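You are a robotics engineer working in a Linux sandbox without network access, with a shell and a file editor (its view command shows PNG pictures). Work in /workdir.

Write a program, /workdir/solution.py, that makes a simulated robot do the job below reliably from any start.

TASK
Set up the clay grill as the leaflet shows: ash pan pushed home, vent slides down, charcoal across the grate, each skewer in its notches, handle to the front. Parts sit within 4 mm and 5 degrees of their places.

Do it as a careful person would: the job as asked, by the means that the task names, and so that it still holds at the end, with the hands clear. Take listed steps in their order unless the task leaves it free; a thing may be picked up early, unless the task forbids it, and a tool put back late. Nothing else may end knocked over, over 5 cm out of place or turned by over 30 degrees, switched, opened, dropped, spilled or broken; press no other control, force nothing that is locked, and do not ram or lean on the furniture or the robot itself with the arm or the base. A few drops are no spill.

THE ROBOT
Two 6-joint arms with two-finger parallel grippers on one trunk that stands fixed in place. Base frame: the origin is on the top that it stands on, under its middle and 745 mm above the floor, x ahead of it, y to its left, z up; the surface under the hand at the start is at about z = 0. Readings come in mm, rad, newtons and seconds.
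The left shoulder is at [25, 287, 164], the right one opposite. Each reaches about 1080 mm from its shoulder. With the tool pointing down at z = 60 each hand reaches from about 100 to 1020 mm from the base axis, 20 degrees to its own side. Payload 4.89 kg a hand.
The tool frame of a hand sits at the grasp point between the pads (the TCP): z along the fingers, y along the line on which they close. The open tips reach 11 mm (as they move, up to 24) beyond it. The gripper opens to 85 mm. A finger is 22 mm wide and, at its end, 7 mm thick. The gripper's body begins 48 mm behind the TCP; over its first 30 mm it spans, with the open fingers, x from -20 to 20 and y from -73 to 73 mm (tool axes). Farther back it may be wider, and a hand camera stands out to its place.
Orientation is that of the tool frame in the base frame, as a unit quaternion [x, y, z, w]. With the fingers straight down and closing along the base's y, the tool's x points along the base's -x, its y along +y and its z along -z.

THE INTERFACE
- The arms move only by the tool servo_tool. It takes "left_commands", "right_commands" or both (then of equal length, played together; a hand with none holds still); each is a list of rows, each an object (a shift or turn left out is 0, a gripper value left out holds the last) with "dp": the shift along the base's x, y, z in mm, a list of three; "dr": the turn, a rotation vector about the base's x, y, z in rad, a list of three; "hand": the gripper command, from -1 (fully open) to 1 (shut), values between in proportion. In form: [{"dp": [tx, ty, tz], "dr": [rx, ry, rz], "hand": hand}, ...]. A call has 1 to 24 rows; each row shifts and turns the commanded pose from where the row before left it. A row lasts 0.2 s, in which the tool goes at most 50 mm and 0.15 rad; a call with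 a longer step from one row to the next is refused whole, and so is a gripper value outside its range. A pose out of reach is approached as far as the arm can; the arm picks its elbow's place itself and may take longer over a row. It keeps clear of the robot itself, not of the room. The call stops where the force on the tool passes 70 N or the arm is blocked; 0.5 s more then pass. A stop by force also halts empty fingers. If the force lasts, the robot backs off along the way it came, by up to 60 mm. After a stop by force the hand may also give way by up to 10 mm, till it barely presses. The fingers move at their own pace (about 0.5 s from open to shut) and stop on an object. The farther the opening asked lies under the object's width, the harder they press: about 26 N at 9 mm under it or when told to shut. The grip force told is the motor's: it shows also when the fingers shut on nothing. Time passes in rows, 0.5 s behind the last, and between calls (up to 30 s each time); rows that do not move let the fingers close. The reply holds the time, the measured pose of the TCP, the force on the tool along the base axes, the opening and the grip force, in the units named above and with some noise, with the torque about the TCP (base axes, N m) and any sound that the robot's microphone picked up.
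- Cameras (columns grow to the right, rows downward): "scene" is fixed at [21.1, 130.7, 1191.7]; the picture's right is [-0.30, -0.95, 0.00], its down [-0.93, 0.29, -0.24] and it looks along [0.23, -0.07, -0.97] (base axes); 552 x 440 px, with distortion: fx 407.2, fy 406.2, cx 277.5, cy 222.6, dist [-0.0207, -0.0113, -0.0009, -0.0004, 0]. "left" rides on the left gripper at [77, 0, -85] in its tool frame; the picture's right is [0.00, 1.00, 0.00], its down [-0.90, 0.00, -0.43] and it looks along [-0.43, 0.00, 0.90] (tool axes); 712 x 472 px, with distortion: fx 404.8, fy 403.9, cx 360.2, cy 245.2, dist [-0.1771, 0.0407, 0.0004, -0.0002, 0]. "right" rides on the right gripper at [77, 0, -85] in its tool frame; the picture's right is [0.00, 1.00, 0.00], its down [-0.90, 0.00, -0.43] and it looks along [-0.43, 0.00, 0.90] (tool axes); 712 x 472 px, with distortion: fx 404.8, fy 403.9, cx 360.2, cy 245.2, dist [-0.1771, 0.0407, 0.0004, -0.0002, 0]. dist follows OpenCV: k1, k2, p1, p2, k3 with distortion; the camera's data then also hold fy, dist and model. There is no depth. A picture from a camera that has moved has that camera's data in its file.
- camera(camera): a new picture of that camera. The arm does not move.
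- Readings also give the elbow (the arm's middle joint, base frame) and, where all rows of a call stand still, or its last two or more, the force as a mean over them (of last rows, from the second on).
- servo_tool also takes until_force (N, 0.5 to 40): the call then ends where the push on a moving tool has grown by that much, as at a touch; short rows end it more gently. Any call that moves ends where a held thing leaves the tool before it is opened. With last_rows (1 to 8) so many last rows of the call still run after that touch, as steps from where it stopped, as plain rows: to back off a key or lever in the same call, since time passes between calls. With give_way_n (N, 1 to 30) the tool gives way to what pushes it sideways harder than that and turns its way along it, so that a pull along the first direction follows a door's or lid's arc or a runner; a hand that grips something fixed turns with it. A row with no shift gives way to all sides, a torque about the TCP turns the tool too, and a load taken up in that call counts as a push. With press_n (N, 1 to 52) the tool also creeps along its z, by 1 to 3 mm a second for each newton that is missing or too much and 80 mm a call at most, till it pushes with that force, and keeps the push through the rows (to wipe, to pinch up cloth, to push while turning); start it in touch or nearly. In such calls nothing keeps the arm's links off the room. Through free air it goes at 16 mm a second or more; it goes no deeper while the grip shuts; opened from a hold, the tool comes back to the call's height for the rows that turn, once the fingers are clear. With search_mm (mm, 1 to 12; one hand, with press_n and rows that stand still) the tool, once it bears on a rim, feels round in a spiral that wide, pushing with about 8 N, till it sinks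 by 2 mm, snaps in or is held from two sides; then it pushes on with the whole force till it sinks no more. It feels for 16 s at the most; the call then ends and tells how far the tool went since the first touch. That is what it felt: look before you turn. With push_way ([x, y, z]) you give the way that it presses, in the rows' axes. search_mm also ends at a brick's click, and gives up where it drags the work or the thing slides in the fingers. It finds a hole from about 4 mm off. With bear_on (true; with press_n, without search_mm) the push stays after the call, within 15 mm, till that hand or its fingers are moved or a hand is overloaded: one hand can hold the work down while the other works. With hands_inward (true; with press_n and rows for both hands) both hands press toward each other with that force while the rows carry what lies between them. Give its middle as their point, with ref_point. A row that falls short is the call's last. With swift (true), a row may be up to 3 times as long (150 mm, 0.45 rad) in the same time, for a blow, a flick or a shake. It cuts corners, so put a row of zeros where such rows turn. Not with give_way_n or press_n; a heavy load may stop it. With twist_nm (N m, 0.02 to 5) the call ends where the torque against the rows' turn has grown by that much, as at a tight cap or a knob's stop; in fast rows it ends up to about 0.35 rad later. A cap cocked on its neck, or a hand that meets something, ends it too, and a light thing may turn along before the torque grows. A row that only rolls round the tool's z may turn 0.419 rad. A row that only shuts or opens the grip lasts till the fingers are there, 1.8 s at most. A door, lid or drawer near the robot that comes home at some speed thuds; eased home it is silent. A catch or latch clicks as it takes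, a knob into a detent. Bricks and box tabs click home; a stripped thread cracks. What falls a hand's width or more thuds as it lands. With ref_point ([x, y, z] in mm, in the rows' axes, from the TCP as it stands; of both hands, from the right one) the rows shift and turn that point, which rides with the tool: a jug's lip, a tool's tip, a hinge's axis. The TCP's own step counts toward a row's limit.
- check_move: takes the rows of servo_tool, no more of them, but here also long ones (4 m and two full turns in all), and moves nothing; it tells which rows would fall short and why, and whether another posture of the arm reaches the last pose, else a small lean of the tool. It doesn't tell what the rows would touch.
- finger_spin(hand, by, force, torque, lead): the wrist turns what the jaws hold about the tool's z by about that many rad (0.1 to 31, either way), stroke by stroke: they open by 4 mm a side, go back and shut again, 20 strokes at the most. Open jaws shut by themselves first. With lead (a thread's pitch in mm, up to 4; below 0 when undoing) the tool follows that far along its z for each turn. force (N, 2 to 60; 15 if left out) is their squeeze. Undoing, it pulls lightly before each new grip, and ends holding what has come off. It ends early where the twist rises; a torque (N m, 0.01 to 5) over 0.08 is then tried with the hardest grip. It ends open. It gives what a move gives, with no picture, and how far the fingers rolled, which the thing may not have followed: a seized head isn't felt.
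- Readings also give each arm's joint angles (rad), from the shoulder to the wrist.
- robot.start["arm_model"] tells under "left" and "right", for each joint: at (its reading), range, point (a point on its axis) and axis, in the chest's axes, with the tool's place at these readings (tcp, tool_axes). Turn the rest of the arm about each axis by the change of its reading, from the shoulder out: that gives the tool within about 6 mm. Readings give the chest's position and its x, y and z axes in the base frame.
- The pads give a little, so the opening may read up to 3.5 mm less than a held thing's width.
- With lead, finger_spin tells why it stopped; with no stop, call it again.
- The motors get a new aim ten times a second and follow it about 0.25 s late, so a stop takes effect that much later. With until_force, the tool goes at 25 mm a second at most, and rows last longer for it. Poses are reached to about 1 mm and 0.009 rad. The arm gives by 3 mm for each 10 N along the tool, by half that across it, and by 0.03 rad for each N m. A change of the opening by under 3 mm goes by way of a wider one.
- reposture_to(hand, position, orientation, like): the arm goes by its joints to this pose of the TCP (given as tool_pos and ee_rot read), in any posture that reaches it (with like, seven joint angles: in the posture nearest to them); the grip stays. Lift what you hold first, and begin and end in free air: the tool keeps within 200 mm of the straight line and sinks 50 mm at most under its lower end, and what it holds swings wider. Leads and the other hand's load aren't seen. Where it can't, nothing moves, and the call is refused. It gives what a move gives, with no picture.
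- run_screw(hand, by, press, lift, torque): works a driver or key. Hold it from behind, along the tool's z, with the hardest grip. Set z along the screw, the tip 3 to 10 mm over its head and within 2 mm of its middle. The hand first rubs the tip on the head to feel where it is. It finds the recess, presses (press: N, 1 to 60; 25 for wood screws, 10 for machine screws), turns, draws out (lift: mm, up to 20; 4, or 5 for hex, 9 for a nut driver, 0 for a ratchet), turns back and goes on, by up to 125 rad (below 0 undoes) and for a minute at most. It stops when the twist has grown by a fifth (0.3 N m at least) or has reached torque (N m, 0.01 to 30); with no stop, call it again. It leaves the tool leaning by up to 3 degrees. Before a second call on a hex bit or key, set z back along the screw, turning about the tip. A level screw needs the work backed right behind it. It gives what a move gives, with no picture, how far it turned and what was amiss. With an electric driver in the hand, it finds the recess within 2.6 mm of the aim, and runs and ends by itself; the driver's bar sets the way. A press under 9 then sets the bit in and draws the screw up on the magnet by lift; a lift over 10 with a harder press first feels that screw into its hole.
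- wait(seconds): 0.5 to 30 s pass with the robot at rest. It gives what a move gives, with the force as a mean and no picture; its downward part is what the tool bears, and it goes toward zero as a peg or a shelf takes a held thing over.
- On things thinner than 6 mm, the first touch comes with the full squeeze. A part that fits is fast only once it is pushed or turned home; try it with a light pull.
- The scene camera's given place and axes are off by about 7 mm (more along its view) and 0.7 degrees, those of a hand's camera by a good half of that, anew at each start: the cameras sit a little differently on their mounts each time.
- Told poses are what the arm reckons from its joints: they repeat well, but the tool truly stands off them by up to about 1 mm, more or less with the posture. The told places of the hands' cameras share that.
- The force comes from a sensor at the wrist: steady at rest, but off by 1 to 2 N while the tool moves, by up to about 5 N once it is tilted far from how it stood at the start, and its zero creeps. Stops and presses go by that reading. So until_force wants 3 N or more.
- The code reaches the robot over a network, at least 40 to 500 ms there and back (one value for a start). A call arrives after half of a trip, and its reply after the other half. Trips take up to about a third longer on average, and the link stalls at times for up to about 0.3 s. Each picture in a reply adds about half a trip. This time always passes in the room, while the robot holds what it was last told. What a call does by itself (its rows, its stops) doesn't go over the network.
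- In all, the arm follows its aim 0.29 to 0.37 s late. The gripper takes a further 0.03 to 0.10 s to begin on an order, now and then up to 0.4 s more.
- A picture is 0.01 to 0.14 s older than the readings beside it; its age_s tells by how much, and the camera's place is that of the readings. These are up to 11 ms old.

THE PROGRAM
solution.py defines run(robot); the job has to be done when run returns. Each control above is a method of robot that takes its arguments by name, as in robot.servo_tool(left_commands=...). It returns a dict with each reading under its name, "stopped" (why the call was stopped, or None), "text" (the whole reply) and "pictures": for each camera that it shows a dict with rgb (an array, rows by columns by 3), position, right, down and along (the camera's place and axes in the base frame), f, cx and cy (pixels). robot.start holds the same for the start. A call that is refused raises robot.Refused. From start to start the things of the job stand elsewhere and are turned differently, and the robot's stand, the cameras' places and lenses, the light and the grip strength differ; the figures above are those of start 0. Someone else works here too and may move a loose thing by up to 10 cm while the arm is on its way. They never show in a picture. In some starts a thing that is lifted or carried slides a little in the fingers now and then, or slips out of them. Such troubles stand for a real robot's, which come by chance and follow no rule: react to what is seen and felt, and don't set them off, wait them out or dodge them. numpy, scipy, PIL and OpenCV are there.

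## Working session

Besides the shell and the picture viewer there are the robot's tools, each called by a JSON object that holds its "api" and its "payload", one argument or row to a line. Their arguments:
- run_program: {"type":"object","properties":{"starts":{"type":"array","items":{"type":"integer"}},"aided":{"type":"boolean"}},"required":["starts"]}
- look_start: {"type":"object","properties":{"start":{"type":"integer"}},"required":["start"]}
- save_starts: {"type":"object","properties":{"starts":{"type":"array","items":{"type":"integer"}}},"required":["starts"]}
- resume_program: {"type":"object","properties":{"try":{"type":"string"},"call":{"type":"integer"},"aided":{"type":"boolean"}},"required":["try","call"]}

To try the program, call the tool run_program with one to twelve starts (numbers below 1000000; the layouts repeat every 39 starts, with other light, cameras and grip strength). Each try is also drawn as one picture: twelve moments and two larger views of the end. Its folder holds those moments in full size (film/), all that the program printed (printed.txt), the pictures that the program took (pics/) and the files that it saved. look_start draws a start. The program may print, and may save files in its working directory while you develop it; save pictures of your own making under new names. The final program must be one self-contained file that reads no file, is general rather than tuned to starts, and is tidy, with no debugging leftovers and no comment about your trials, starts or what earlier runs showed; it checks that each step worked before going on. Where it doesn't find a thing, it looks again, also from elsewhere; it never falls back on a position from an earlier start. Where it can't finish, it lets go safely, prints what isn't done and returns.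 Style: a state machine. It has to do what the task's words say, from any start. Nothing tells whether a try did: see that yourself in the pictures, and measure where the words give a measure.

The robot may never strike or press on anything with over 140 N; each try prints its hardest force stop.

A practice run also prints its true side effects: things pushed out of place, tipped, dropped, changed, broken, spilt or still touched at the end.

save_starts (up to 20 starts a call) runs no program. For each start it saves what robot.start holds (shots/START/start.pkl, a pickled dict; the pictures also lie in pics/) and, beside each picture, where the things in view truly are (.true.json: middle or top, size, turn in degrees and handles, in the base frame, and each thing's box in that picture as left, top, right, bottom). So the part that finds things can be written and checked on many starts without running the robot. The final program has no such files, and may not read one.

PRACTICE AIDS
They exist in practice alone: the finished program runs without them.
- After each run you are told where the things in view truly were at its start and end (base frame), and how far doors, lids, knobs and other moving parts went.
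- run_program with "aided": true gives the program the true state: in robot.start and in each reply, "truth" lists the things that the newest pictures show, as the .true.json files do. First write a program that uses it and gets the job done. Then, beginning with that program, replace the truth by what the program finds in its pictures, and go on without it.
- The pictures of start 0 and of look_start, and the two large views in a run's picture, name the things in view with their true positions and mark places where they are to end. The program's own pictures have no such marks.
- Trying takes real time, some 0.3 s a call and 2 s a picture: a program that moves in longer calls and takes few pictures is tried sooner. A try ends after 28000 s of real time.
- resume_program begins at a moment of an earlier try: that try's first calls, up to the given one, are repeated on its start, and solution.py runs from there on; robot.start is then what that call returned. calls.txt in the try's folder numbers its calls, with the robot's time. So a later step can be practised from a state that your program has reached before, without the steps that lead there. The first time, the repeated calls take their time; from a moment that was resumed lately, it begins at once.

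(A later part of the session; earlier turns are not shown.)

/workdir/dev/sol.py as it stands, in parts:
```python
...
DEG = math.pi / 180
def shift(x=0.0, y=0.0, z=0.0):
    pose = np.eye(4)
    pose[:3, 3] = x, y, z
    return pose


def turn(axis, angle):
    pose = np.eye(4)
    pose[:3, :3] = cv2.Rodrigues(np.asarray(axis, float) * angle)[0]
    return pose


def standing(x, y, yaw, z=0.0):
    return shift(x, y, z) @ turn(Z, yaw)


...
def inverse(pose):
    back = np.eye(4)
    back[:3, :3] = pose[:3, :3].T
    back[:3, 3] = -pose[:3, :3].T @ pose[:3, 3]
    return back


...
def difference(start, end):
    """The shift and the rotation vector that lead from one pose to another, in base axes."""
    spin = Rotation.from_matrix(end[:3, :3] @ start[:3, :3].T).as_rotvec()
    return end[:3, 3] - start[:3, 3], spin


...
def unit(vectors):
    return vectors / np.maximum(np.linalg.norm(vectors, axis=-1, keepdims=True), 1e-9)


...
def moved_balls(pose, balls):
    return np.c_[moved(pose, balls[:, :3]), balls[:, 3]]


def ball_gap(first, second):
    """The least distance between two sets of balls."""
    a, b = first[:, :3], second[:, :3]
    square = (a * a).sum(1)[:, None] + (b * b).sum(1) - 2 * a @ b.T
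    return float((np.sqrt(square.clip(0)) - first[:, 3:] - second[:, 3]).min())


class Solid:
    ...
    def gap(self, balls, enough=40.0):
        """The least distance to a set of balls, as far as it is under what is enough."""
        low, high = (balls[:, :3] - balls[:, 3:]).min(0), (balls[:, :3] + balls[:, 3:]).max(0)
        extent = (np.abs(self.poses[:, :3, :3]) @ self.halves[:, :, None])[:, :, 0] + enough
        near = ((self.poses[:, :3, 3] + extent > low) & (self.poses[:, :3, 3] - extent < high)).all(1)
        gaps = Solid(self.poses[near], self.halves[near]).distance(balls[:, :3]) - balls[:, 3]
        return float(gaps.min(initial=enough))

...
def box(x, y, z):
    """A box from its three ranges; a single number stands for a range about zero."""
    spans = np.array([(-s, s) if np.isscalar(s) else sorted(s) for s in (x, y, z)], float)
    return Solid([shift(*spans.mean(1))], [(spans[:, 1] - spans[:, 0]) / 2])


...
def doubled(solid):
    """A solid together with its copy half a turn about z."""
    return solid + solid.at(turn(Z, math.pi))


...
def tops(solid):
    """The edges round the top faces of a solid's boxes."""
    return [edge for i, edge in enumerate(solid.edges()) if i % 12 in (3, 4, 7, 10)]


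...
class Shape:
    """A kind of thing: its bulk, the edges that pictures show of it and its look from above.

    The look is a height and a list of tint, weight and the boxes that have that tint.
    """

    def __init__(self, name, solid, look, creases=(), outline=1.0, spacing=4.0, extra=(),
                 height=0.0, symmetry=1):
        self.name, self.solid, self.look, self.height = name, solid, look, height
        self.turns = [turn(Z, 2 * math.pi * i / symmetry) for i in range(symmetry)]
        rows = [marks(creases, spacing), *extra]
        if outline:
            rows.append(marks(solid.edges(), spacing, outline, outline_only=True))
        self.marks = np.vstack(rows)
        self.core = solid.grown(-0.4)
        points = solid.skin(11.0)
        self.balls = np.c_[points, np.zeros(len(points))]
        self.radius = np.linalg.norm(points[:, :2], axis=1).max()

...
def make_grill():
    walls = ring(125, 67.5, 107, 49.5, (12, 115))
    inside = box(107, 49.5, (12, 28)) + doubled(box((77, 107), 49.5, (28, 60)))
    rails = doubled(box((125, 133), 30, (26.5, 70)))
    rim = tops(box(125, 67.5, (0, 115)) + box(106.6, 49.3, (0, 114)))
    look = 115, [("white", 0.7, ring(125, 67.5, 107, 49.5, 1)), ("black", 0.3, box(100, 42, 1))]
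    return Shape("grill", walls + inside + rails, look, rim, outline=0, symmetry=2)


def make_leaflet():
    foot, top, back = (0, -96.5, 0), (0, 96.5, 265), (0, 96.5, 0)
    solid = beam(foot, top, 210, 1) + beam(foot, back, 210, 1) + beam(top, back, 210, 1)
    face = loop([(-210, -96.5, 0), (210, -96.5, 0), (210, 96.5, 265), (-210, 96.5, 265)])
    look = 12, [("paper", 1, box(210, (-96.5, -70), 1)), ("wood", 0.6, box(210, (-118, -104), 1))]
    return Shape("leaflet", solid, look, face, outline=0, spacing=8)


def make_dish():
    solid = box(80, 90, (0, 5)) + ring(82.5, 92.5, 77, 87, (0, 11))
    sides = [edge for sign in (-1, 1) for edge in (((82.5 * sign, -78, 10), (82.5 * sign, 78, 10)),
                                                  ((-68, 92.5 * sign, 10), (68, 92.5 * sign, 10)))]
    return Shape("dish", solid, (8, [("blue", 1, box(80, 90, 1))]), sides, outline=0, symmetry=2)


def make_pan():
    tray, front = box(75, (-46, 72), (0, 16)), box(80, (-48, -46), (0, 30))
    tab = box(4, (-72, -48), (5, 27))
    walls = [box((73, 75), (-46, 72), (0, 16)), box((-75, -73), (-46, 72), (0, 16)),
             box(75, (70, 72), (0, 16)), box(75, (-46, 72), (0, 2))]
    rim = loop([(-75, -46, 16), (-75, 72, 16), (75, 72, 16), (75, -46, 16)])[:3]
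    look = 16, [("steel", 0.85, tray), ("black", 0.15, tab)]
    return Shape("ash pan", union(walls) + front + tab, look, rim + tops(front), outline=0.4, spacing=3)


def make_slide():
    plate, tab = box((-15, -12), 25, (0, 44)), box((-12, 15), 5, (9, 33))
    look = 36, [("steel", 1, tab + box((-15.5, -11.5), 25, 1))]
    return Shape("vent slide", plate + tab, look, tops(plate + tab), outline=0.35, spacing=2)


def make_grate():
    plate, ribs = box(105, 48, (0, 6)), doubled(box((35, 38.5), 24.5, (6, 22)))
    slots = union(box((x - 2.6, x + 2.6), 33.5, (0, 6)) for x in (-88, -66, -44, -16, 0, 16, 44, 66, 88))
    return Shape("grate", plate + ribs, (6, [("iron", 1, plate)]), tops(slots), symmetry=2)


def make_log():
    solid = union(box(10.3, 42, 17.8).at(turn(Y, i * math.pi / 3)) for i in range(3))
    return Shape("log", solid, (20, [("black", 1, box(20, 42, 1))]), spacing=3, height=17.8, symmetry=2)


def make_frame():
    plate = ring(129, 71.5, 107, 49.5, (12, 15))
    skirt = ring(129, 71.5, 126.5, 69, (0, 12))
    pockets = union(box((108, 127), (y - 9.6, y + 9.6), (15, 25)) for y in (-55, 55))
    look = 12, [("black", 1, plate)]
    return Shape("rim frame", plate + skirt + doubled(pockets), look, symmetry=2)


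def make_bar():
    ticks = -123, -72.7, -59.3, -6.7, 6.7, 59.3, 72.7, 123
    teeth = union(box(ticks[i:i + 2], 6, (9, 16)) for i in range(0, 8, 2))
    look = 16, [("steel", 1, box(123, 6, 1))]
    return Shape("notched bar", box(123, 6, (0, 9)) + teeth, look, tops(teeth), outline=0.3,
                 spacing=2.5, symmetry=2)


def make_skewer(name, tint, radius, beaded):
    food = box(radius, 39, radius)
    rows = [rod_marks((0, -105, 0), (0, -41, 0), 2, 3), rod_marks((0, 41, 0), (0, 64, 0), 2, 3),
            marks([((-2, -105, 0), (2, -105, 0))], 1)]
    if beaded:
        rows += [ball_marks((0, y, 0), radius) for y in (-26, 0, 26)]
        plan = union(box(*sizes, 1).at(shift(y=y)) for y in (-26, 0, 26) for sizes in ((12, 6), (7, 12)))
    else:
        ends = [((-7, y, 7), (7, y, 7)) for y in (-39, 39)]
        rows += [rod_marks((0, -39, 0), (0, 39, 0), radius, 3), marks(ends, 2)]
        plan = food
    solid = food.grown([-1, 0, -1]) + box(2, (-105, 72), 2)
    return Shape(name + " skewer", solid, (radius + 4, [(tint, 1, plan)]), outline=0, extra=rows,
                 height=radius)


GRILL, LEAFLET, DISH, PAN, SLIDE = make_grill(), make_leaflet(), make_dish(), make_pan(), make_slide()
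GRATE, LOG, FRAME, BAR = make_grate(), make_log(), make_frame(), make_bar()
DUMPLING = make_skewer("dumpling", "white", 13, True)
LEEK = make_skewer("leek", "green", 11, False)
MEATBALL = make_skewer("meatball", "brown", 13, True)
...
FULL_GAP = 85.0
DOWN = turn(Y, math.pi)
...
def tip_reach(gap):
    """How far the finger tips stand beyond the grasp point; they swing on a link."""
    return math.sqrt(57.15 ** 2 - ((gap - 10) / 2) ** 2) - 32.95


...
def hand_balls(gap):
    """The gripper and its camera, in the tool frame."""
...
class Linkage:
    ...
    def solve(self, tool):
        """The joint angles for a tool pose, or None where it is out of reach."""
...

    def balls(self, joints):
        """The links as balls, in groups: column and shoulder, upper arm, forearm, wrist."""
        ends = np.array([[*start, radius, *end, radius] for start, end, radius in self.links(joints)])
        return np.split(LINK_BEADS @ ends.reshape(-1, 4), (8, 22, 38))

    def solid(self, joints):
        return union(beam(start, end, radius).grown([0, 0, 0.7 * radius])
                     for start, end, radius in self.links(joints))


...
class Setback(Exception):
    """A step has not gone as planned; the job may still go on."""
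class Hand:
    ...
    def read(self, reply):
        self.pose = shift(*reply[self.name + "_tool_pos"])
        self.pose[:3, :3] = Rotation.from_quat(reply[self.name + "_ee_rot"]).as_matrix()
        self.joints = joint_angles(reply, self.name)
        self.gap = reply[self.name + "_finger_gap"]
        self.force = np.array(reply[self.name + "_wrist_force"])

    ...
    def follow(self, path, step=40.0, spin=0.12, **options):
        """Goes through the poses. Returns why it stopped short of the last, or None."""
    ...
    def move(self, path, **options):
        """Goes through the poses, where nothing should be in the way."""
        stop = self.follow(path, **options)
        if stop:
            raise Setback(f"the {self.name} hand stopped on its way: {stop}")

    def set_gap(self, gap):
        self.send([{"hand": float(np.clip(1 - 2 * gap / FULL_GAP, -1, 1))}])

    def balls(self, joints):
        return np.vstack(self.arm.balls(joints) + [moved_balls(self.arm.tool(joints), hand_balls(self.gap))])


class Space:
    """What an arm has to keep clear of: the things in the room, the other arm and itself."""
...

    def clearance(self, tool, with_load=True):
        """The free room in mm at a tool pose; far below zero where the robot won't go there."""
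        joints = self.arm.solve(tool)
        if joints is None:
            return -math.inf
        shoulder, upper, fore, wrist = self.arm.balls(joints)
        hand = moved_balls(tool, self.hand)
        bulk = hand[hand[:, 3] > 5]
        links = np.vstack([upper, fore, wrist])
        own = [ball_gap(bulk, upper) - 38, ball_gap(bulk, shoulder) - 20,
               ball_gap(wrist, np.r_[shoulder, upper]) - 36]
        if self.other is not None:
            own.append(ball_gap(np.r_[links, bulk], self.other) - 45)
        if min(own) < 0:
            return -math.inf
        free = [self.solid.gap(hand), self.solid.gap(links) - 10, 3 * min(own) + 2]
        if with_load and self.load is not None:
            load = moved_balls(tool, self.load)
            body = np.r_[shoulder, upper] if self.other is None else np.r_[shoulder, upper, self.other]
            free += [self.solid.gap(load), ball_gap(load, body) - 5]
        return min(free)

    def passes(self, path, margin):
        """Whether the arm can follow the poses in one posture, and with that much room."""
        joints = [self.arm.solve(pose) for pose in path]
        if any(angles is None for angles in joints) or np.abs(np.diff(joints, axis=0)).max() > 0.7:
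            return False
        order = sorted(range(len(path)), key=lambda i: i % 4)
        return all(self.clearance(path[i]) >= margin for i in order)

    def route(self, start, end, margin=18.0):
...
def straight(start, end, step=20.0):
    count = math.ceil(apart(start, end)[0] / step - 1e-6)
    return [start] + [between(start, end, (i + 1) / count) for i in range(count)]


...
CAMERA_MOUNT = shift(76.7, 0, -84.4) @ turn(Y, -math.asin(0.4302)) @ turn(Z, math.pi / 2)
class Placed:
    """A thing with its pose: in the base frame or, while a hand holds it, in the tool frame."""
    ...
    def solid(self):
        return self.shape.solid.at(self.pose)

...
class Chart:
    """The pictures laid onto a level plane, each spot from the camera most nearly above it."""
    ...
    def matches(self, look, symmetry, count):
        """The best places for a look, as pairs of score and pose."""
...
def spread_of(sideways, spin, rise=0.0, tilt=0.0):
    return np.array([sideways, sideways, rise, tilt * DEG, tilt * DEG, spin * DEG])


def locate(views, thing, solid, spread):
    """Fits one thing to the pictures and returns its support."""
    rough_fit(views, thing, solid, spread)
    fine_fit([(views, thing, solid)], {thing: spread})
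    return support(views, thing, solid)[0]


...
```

```bash
cd /workdir
python3 - <<'E'
p='/workdir/dev/src/20_shapes.py';s=open(p).read()
s=s.replace('''    The look is a height and a list of tint, weight and the boxes that have that tint.
''','''    The look is a height, the size of a chart's cell and a list of patches: tint, weight, boxes.
''')
s=s.replace('look = 115, [','look = 115, 4, [').replace('look = 12, [("paper"','look = 12, 5, [("paper"').replace('(8, [("blue"','(8, 4, [("blue"')
s=s.replace('look = 16, [("steel", 0.85','look = 16, 3, [("steel", 0.85').replace('look = 36, [','look = 36, 1.5, [').replace('(6, [("iron"','(6, 3, [("iron"')
s=s.replace('(20, [("black"','(20, 3, [("black"').replace('look = 12, [("black"','look = 12, 3, [("black"').replace('look = 16, [("steel", 1','look = 16, 2, [("steel", 1').replace('(radius + 4, [(tint','(radius + 4, 2, [(tint')
s=s.replace("box(80, (-48, -46), (0, 30))","box(80, (-47, -45.8), (0, 30))").replace("tab = box(4, (-72, -48), (5, 27))","tab = box(3.8, (-71.6, -47), (5, 27))")
open(p,'w').write(s)

p='/workdir/dev/src/40_hand.py';s=open(p).read()
s=s.replace('''        stop = self.follow(path, **options)
        if stop:
            raise Setback(f"the {self.name} hand stopped on its way: {stop}")
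''','''        stop = self.follow(path, **options)
        if stop:
            raise Setback(f"the {self.name} hand stopped on its way: {stop}")
        step, spin = difference(self.aim, self.pose)
        aim = turn(spin * (np.abs(spin) > 0.009), 1) @ self.aim
        aim[:3, 3] = self.aim[:3, 3] + step * (np.abs(step) > 1.0)
        self.aim = aim
''')
s=s.replace('''    def balls(self, joints):
        return np.vstack(self.arm.balls(joints) + [moved_balls(self.arm.tool(joints), hand_balls(self.gap))])
''','''    def balls(self, joints):
        hand = hand_balls(FULL_GAP)
        return np.vstack(self.arm.balls(joints) + [moved_balls(self.arm.tool(joints), hand[hand[:, 3] > 5])])
''')
a=s.index("    def clearance(self");b=s.index("    def passes(self")
s=s[:a]+'''    def clearance(self, tool):
        """The free room in mm at a tool pose. The robot won't come as near to itself as to things."""
        joints = self.arm.solve(tool)
        if joints is None:
            return -math.inf
        shoulder, upper, fore, wrist = self.arm.balls(joints)
        hand = moved_balls(tool, self.hand)
        bulk, links, root = hand[hand[:, 3] > 5], np.r_[upper, fore, wrist], np.r_[shoulder, upper]
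        own = [ball_gap(bulk, upper) - 38, ball_gap(bulk, shoulder) - 20, ball_gap(wrist, root) - 36]
        if self.other is not None:
            own.append(ball_gap(np.r_[links, bulk], self.other) - 45)
            root = np.r_[root, self.other]
        free = [2 * min(own) + 2, self.solid.gap(hand), self.solid.gap(links) - 10]
        if self.load is not None:
            load = moved_balls(tool, self.load)
            free += [self.solid.gap(load), ball_gap(load, root) - 5]
        return min(free)

    def least(self, poses, floor=0.0):
        """The least free room at some tool poses; it stops at the first that is under a floor."""
        room = math.inf
        for pose in poses:
            room = min(room, self.clearance(pose))
            if room < floor:
                break
        return room

'''+s[b:]
s=s.replace('''        order = sorted(range(len(path)), key=lambda i: i % 4)
        return all(self.clearance(path[i]) >= margin for i in order)
''','''        return self.least(path[::-4] + path, margin) >= margin
''')
open(p,'w').write(s)

p='/workdir/dev/src/50_vision.py';s=open(p).read()
s+='''

def search(views, shape, area, solid, count=1, ground=lambda pose: 0.0):
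    """Up to so many things of a shape that stand in an area, the surest first."""
    height, cell, patches = shape.look
    skewer = shape in SKEWERS
    found = []
    chart = Chart(views, area, height, cell, solid)
    for score, pose in chart.matches(patches, 2 if skewer else len(shape.turns), count + 3):
        for flip in range(1 + skewer) if score > 0.45 else ():
            thing = Placed(shape, pose @ standing(0, 0, flip * math.pi, ground(pose) + shape.height))
            spread = spread_of(1.3 * cell, 40 * cell / shape.radius + 0.5, 1.5 * skewer)
            backing = locate(views, thing, solid, spread)
            if backing > shape.sure:
                found.append((score + 2 * backing, thing))
    things = []
    for _, thing in sorted(found, key=lambda pair: -pair[0]):
        if all(other.solid().gap(moved_balls(thing.pose, shape.balls)) > 0 for other in things):
            things.append(thing)
    return things[:count]


def station(eye, target, heading):
    """The tool pose with the camera at an eye, looking at a target, its fingers on one side."""
    along = unit(np.subtract(target, eye))
    right = unit(np.cross([math.cos(heading), math.sin(heading), 0], along))
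    camera = shift(*eye)
    camera[:3, :3] = np.c_[right, np.cross(along, right), along]
    return camera @ inverse(CAMERA_MOUNT)
'''
open(p,'w').write(s)
p='/workdir/dev/src/20_shapes.py';s=open(p).read()
s=s.replace("height=0.0, symmetry=1):","height=0.0, symmetry=1, sure=0.75):").replace("        self.turns = [","        self.sure = sure\n        self.turns = [")
s=s.replace("face, outline=0, spacing=8)","face, outline=0, spacing=8, sure=0.5)").replace("rim + tops(front), outline=0.4, spacing=3)","rim + tops(front), outline=0.4, spacing=3,\n                 sure=0.68)")
s+="SKEWERS = DUMPLING, LEEK, MEATBALL\n"
open(p,'w').write(s)
E
cat > dev/src/60_plan.py <<'E'


# ------------------------------------------------------------------------------ grips and goals

Grip = namedtuple("Grip", "tool width opening cost final")
Goal = namedtuple("Goal", "name shape place entry push short side", defaults=(5.0, 2.5, (0, 0)))
Plan = namedtuple("Plan", "cost thing hand grip goal poses")
STANDOFF, LIFT = 70.0, 22.0


def grips_at(shape, tip, yaw, pitches, width, best=0, cost=0.0, final=True, roll=0, spare=(22, 10)):
    """Grips whose lowest finger corner is at a point; the pitch turns them about the closing line.

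    With yaw 0 they close along y, the camera on the side of -x, and a pitch above 0 leans the
    hand toward +x. Only a final grip lets the camera see enough of the part to seat it.
    """
    grips = []
    for pitch, extra in itertools.product(pitches, spare):
        lean, opening = pitch * DEG, min(width + extra, FULL_GAP)
        corner = 4 + 7 * (math.cos(lean) + abs(math.sin(lean)))
        tool = (shift(*tip) @ turn(Z, yaw * DEG) @ turn(X, roll * DEG) @ shift(z=corner) @ turn(Y, lean)
                @ DOWN @ shift(z=11 - tip_reach(width)))
        if shape.solid.gap(moved_balls(tool, hand_balls(opening))) > 1.5:
            price = cost + abs(pitch - best) / 10 + 2 * (extra != spare[0])
            grips += [Grip(spin @ tool, width, opening, price, final) for spin in shape.turns]
    return grips


def skewer_grips(shape):
    tip = 0, -80, -8
    return (grips_at(shape, tip, -90, (0, 10, 20, 30), 4, best=20, spare=(18, 11))
            + grips_at(shape, tip, 90, (-15, 0, 15), 4, cost=4, spare=(18, 11))
            + grips_at(shape, tip, -90, (-30, -15), 4, cost=3, spare=(18, 11)))


GRIPS = {
    GRILL: grips_at(GRILL, (0, -58.5, 78), 0, (0,), 18, spare=(26,))
    + grips_at(GRILL, (0, -58.5, 78), 180, (0,), 18, spare=(26,)),
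    PAN: grips_at(PAN, (0, -63, 3), -90, (22, 26, 30, 35, 40), 7.6, best=30)
    + grips_at(PAN, (0, -63, 3), -90, (-10, 0, 10), 7.6, final=False)
    + grips_at(PAN, (0, -63, 3), 90, (-30, -15, 0, 10), 7.6, final=False),
    SLIDE: grips_at(SLIDE, (6, 0, 8), 0, (20, 25, 30, 35), 10, best=25, spare=(18, 10))
    + grips_at(SLIDE, (8, 0, 8), 0, (-15, 0, 10), 10, final=False)
    + grips_at(SLIDE, (8, 0, 8), 180, (-30, -15, 0, 15), 10, final=False)
    + [grip for y in (-18, 18) for yaw in (-90, 90)
       for grip in grips_at(SLIDE, (-13.5, y, 22), yaw, (-20, 0, 20), 3, cost=2, final=False, spare=(14,))],
    GRATE: grips_at(GRATE, (0, 0, 8), 90, (-20, -10, 0, 10, 20), 77, spare=(8,)),
    LOG: grips_at(LOG, (0, 0, -5.5), 90, (-20, -10, 0, 10, 20, 30), 41)
    + grips_at(LOG, (0, 0, -13), 90, (-45, -30, -15, 0, 15, 30, 45), 41, final=False)
    + [grip for roll in (-30, 30)
       for grip in grips_at(LOG, (0, 0, -1), 90, (-20, 0, 20), 35.6, cost=3, final=False, roll=roll, spare=(10,))],
    FRAME: [grip for side in (-1, 1)
            for grip in grips_at(FRAME, (-8 * side, -60.5, 4), 90 - 90 * side, (20, 28, 35), 22, best=28)],
    BAR: [grip for yaw, x in ((0, -25), (180, 25))
          for grip in grips_at(BAR, (x, 0, 3), yaw, (0, 15, 25, 32), 12, best=25, spare=(18, 10))],
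    **{shape: skewer_grips(shape) for shape in SKEWERS},
}


def from_above(height):
    return ((0, 0, height),)


def slide_goal(name, side):
    entry = (8 * side, 0, 54), (0, 0, 46)
    return Goal(name, SLIDE, standing(140.5 * side, 0, (1 - side) * math.pi / 2, 30), entry, side=(side, 0))


# The leaflet's steps. Places are in the grill's frame: x to the right from its front, y back.
STEPS = [
    [Goal("ash pan", PAN, shift(0, -21.5, 28), ((0, -132, 3.5), (0, -20, 2)), push=9, side=(0, -1))],
    [slide_goal("right vent slide", 1), slide_goal("left vent slide", -1)],
    [Goal("grate", GRATE, shift(z=60), from_above(72), push=8)],
    [Goal(name + " log", LOG, shift(x, 0, 83.8), from_above(68), short=6 if x else 2.5)
     for name, x in (("left", -66), ("right", 66), ("middle", 0))],
    [Goal("rim frame", FRAME, shift(z=103), from_above(30), short=7)],
    [Goal(name + " bar", BAR, shift(0, y, 118), from_above(28)) for name, y in (("back", 55), ("front", -55))],
    [Goal(shape.name, shape, shift(x, 0, 130), from_above(30), push=4, short=3.5)
     for shape, x in zip(SKEWERS, (-66, 0, 66))],
]

# Where nothing loose may stand while a part goes in, in the grill's frame.
LANES = {PAN: box(92, (-250, -68), (22, 130)), SLIDE: doubled(box((125, 178), 40, (24, 130)))}


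def entry_poses(goal, base):
    """The part's poses from the first point of its entry to its place."""
    return [base @ shift(*step) @ goal.place for step in (*goal.entry, (0, 0, 0))]


def release_gap(grip):
    return min(grip.width + 7, FULL_GAP)


def backed(tool, distance=STANDOFF):
    return tool @ shift(z=-distance)


def pick_room(arm, solid, thing, grip):
    """The free room of a grip on a thing, and the tool poses that belong to it."""
    tool = thing.pose @ grip.tool
    poses = [tool, backed(tool, 15), backed(tool, 40), shift(z=LIFT) @ tool, backed(tool)]
    room = Space(arm, solid, None, (grip.width, grip.opening)).least(poses[:4])
    if room > 0:
        room = min(room, Space(arm, solid + thing.solid(), None, (FULL_GAP,)).clearance(poses[4]))
    return room, poses


def place_room(arm, solid, loose, grip, goal, base):
    """The free room for a grip on the way into a goal; the part itself only minds loose things."""
    parts = entry_poses(goal, base)
    parts[-1] = shift(z=goal.short - 1 if goal.short > 5 else 0) @ parts[-1]
    way = [pose for pair in zip(parts, parts[1:]) for pose in straight(*pair, 35)][::-1]
    poses = [part @ grip.tool for part in way] + [backed(parts[-1] @ grip.tool)]
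    room = Space(arm, solid, None, (grip.width, release_gap(grip))).least(poses, -3.0)
    return min(room, *(loose.gap(moved_balls(part, goal.shape.balls)) for part in way)), poses


def crowding(room):
    """The cost of having little room."""
    return 12 / (1 + room)
E
dev/build.sh; cd dev; python3 - <<'E'
import time;t=time.time()
from sol import *
print(time.time()-t)
for s,g in GRIPS.items(): print(s.name,len(g),sum(x.final for x in g),len(s.balls),len(s.marks))
E
```

```text
0.7153081893920898
grill 4 4 2578 340
ash pan 24 10 723 1451
vent slide 26 8 92 380
grate 10 10 492 726
log 64 24 216 528
rim frame 24 24 960 1752
notched bar 32 32 288 1012
dumpling skewer 18 18 160 111
leek skewer 18 18 116 119
meatball skewer 18 18 160 111
```

```bash
cd /workdir && ls -la dev dev/src && wc -l dev/src/*.py && cat dev/build.sh
```

```text
dev:
total 8832
drwxr-xr-x 3 agent agent    4096 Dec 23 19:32 .
drwxr-xr-x 8 agent agent    4096 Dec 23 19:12 ..
-rw-r--r-- 1 agent agent 2002059 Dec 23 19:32 a.png
-rw-r--r-- 1 agent agent 3128271 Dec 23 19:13 b.png
-rw-r--r-- 1 agent agent    2168 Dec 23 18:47 base.py
-rwxr-xr-x 1 agent agent     208 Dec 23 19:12 build.sh
-rw-r--r-- 1 agent agent    1833 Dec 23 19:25 c1.py
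-rw-r--r-- 1 agent agent    3427 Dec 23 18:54 dims.py
-rw-r--r-- 1 agent agent     472 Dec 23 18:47 e1.py
-rw-r--r-- 1 agent agent    1929 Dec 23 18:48 e2.py
-rw-r--r-- 1 agent agent    2718 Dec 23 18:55 e3.py
-rw-r--r-- 1 agent agent    2178 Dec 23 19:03 e4.py
-rw-r--r-- 1 agent agent    1506 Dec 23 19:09 e5.py
-rw-r--r-- 1 agent agent    2335 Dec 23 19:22 e6.py
-rw-r--r-- 1 agent agent    1205 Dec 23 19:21 e7.py
-rw-r--r-- 1 agent agent    6552 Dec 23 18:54 fitlib.py
-rw-r--r-- 1 agent agent     600 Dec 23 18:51 grid.py
-rw-r--r-- 1 agent agent     600 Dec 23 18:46 lay.py
-rw-r--r-- 1 agent agent    1155 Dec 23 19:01 leafs.py
-rw-r--r-- 1 agent agent 3719519 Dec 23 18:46 m1.png
-rw-r--r-- 1 agent agent     381 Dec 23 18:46 mont.py
-rw-r--r-- 1 agent agent    4542 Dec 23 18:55 par5.pkl
-rw-r--r-- 1 agent agent     426 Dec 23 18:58 r2.py
-rw-r--r-- 1 agent agent     802 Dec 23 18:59 r3.py
-rw-r--r-- 1 agent agent    2062 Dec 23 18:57 rect.py
-rw-r--r-- 1 agent agent   49989 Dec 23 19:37 sol.py
drwxr-xr-x 2 agent agent    4096 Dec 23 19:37 src
-rw-r--r-- 1 agent agent    1678 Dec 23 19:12 t_self.py
-rw-r--r-- 1 agent agent     483 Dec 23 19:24 v1.py
-rw-r--r-- 1 agent agent    1142 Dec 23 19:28 v2.py
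-rw-r--r-- 1 agent agent     452 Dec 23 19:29 v3.py
-rw-r--r-- 1 agent agent    1542 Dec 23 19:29 v4.py
-rw-r--r-- 1 agent agent    1328 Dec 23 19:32 v5.py
-rw-r--r-- 1 agent agent    4160 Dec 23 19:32 vlib.py

dev/src:
total 64
drwxr-xr-x 2 agent agent  4096 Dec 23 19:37 .
drwxr-xr-x 3 agent agent  4096 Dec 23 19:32 ..
-rw-r--r-- 1 agent agent  6765 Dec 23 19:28 10_geometry.py
-rw-r--r-- 1 agent agent  8004 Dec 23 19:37 20_shapes.py
-rw-r--r-- 1 agent agent  7073 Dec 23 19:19 30_arm.py
-rw-r--r-- 1 agent agent  7279 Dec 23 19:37 40_hand.py
-rw-r--r-- 1 agent agent 14960 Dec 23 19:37 50_vision.py
-rw-r--r-- 1 agent agent  5908 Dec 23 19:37 60_plan.py
  190 dev/src/10_geometry.py
  175 dev/src/20_shapes.py
  144 dev/src/30_arm.py
  160 dev/src/40_hand.py
  312 dev/src/50_vision.py
  121 dev/src/60_plan.py
 1102 total
#!/bin/bash
# usage: build.sh [extra files]  -> solution.py (and dev/sol.py for offline import)
cd /workdir
cat dev/src/*.py > dev/sol.py
cat dev/src/*.py "$@" > solution.py
python3 -m py_compile solution.py
```

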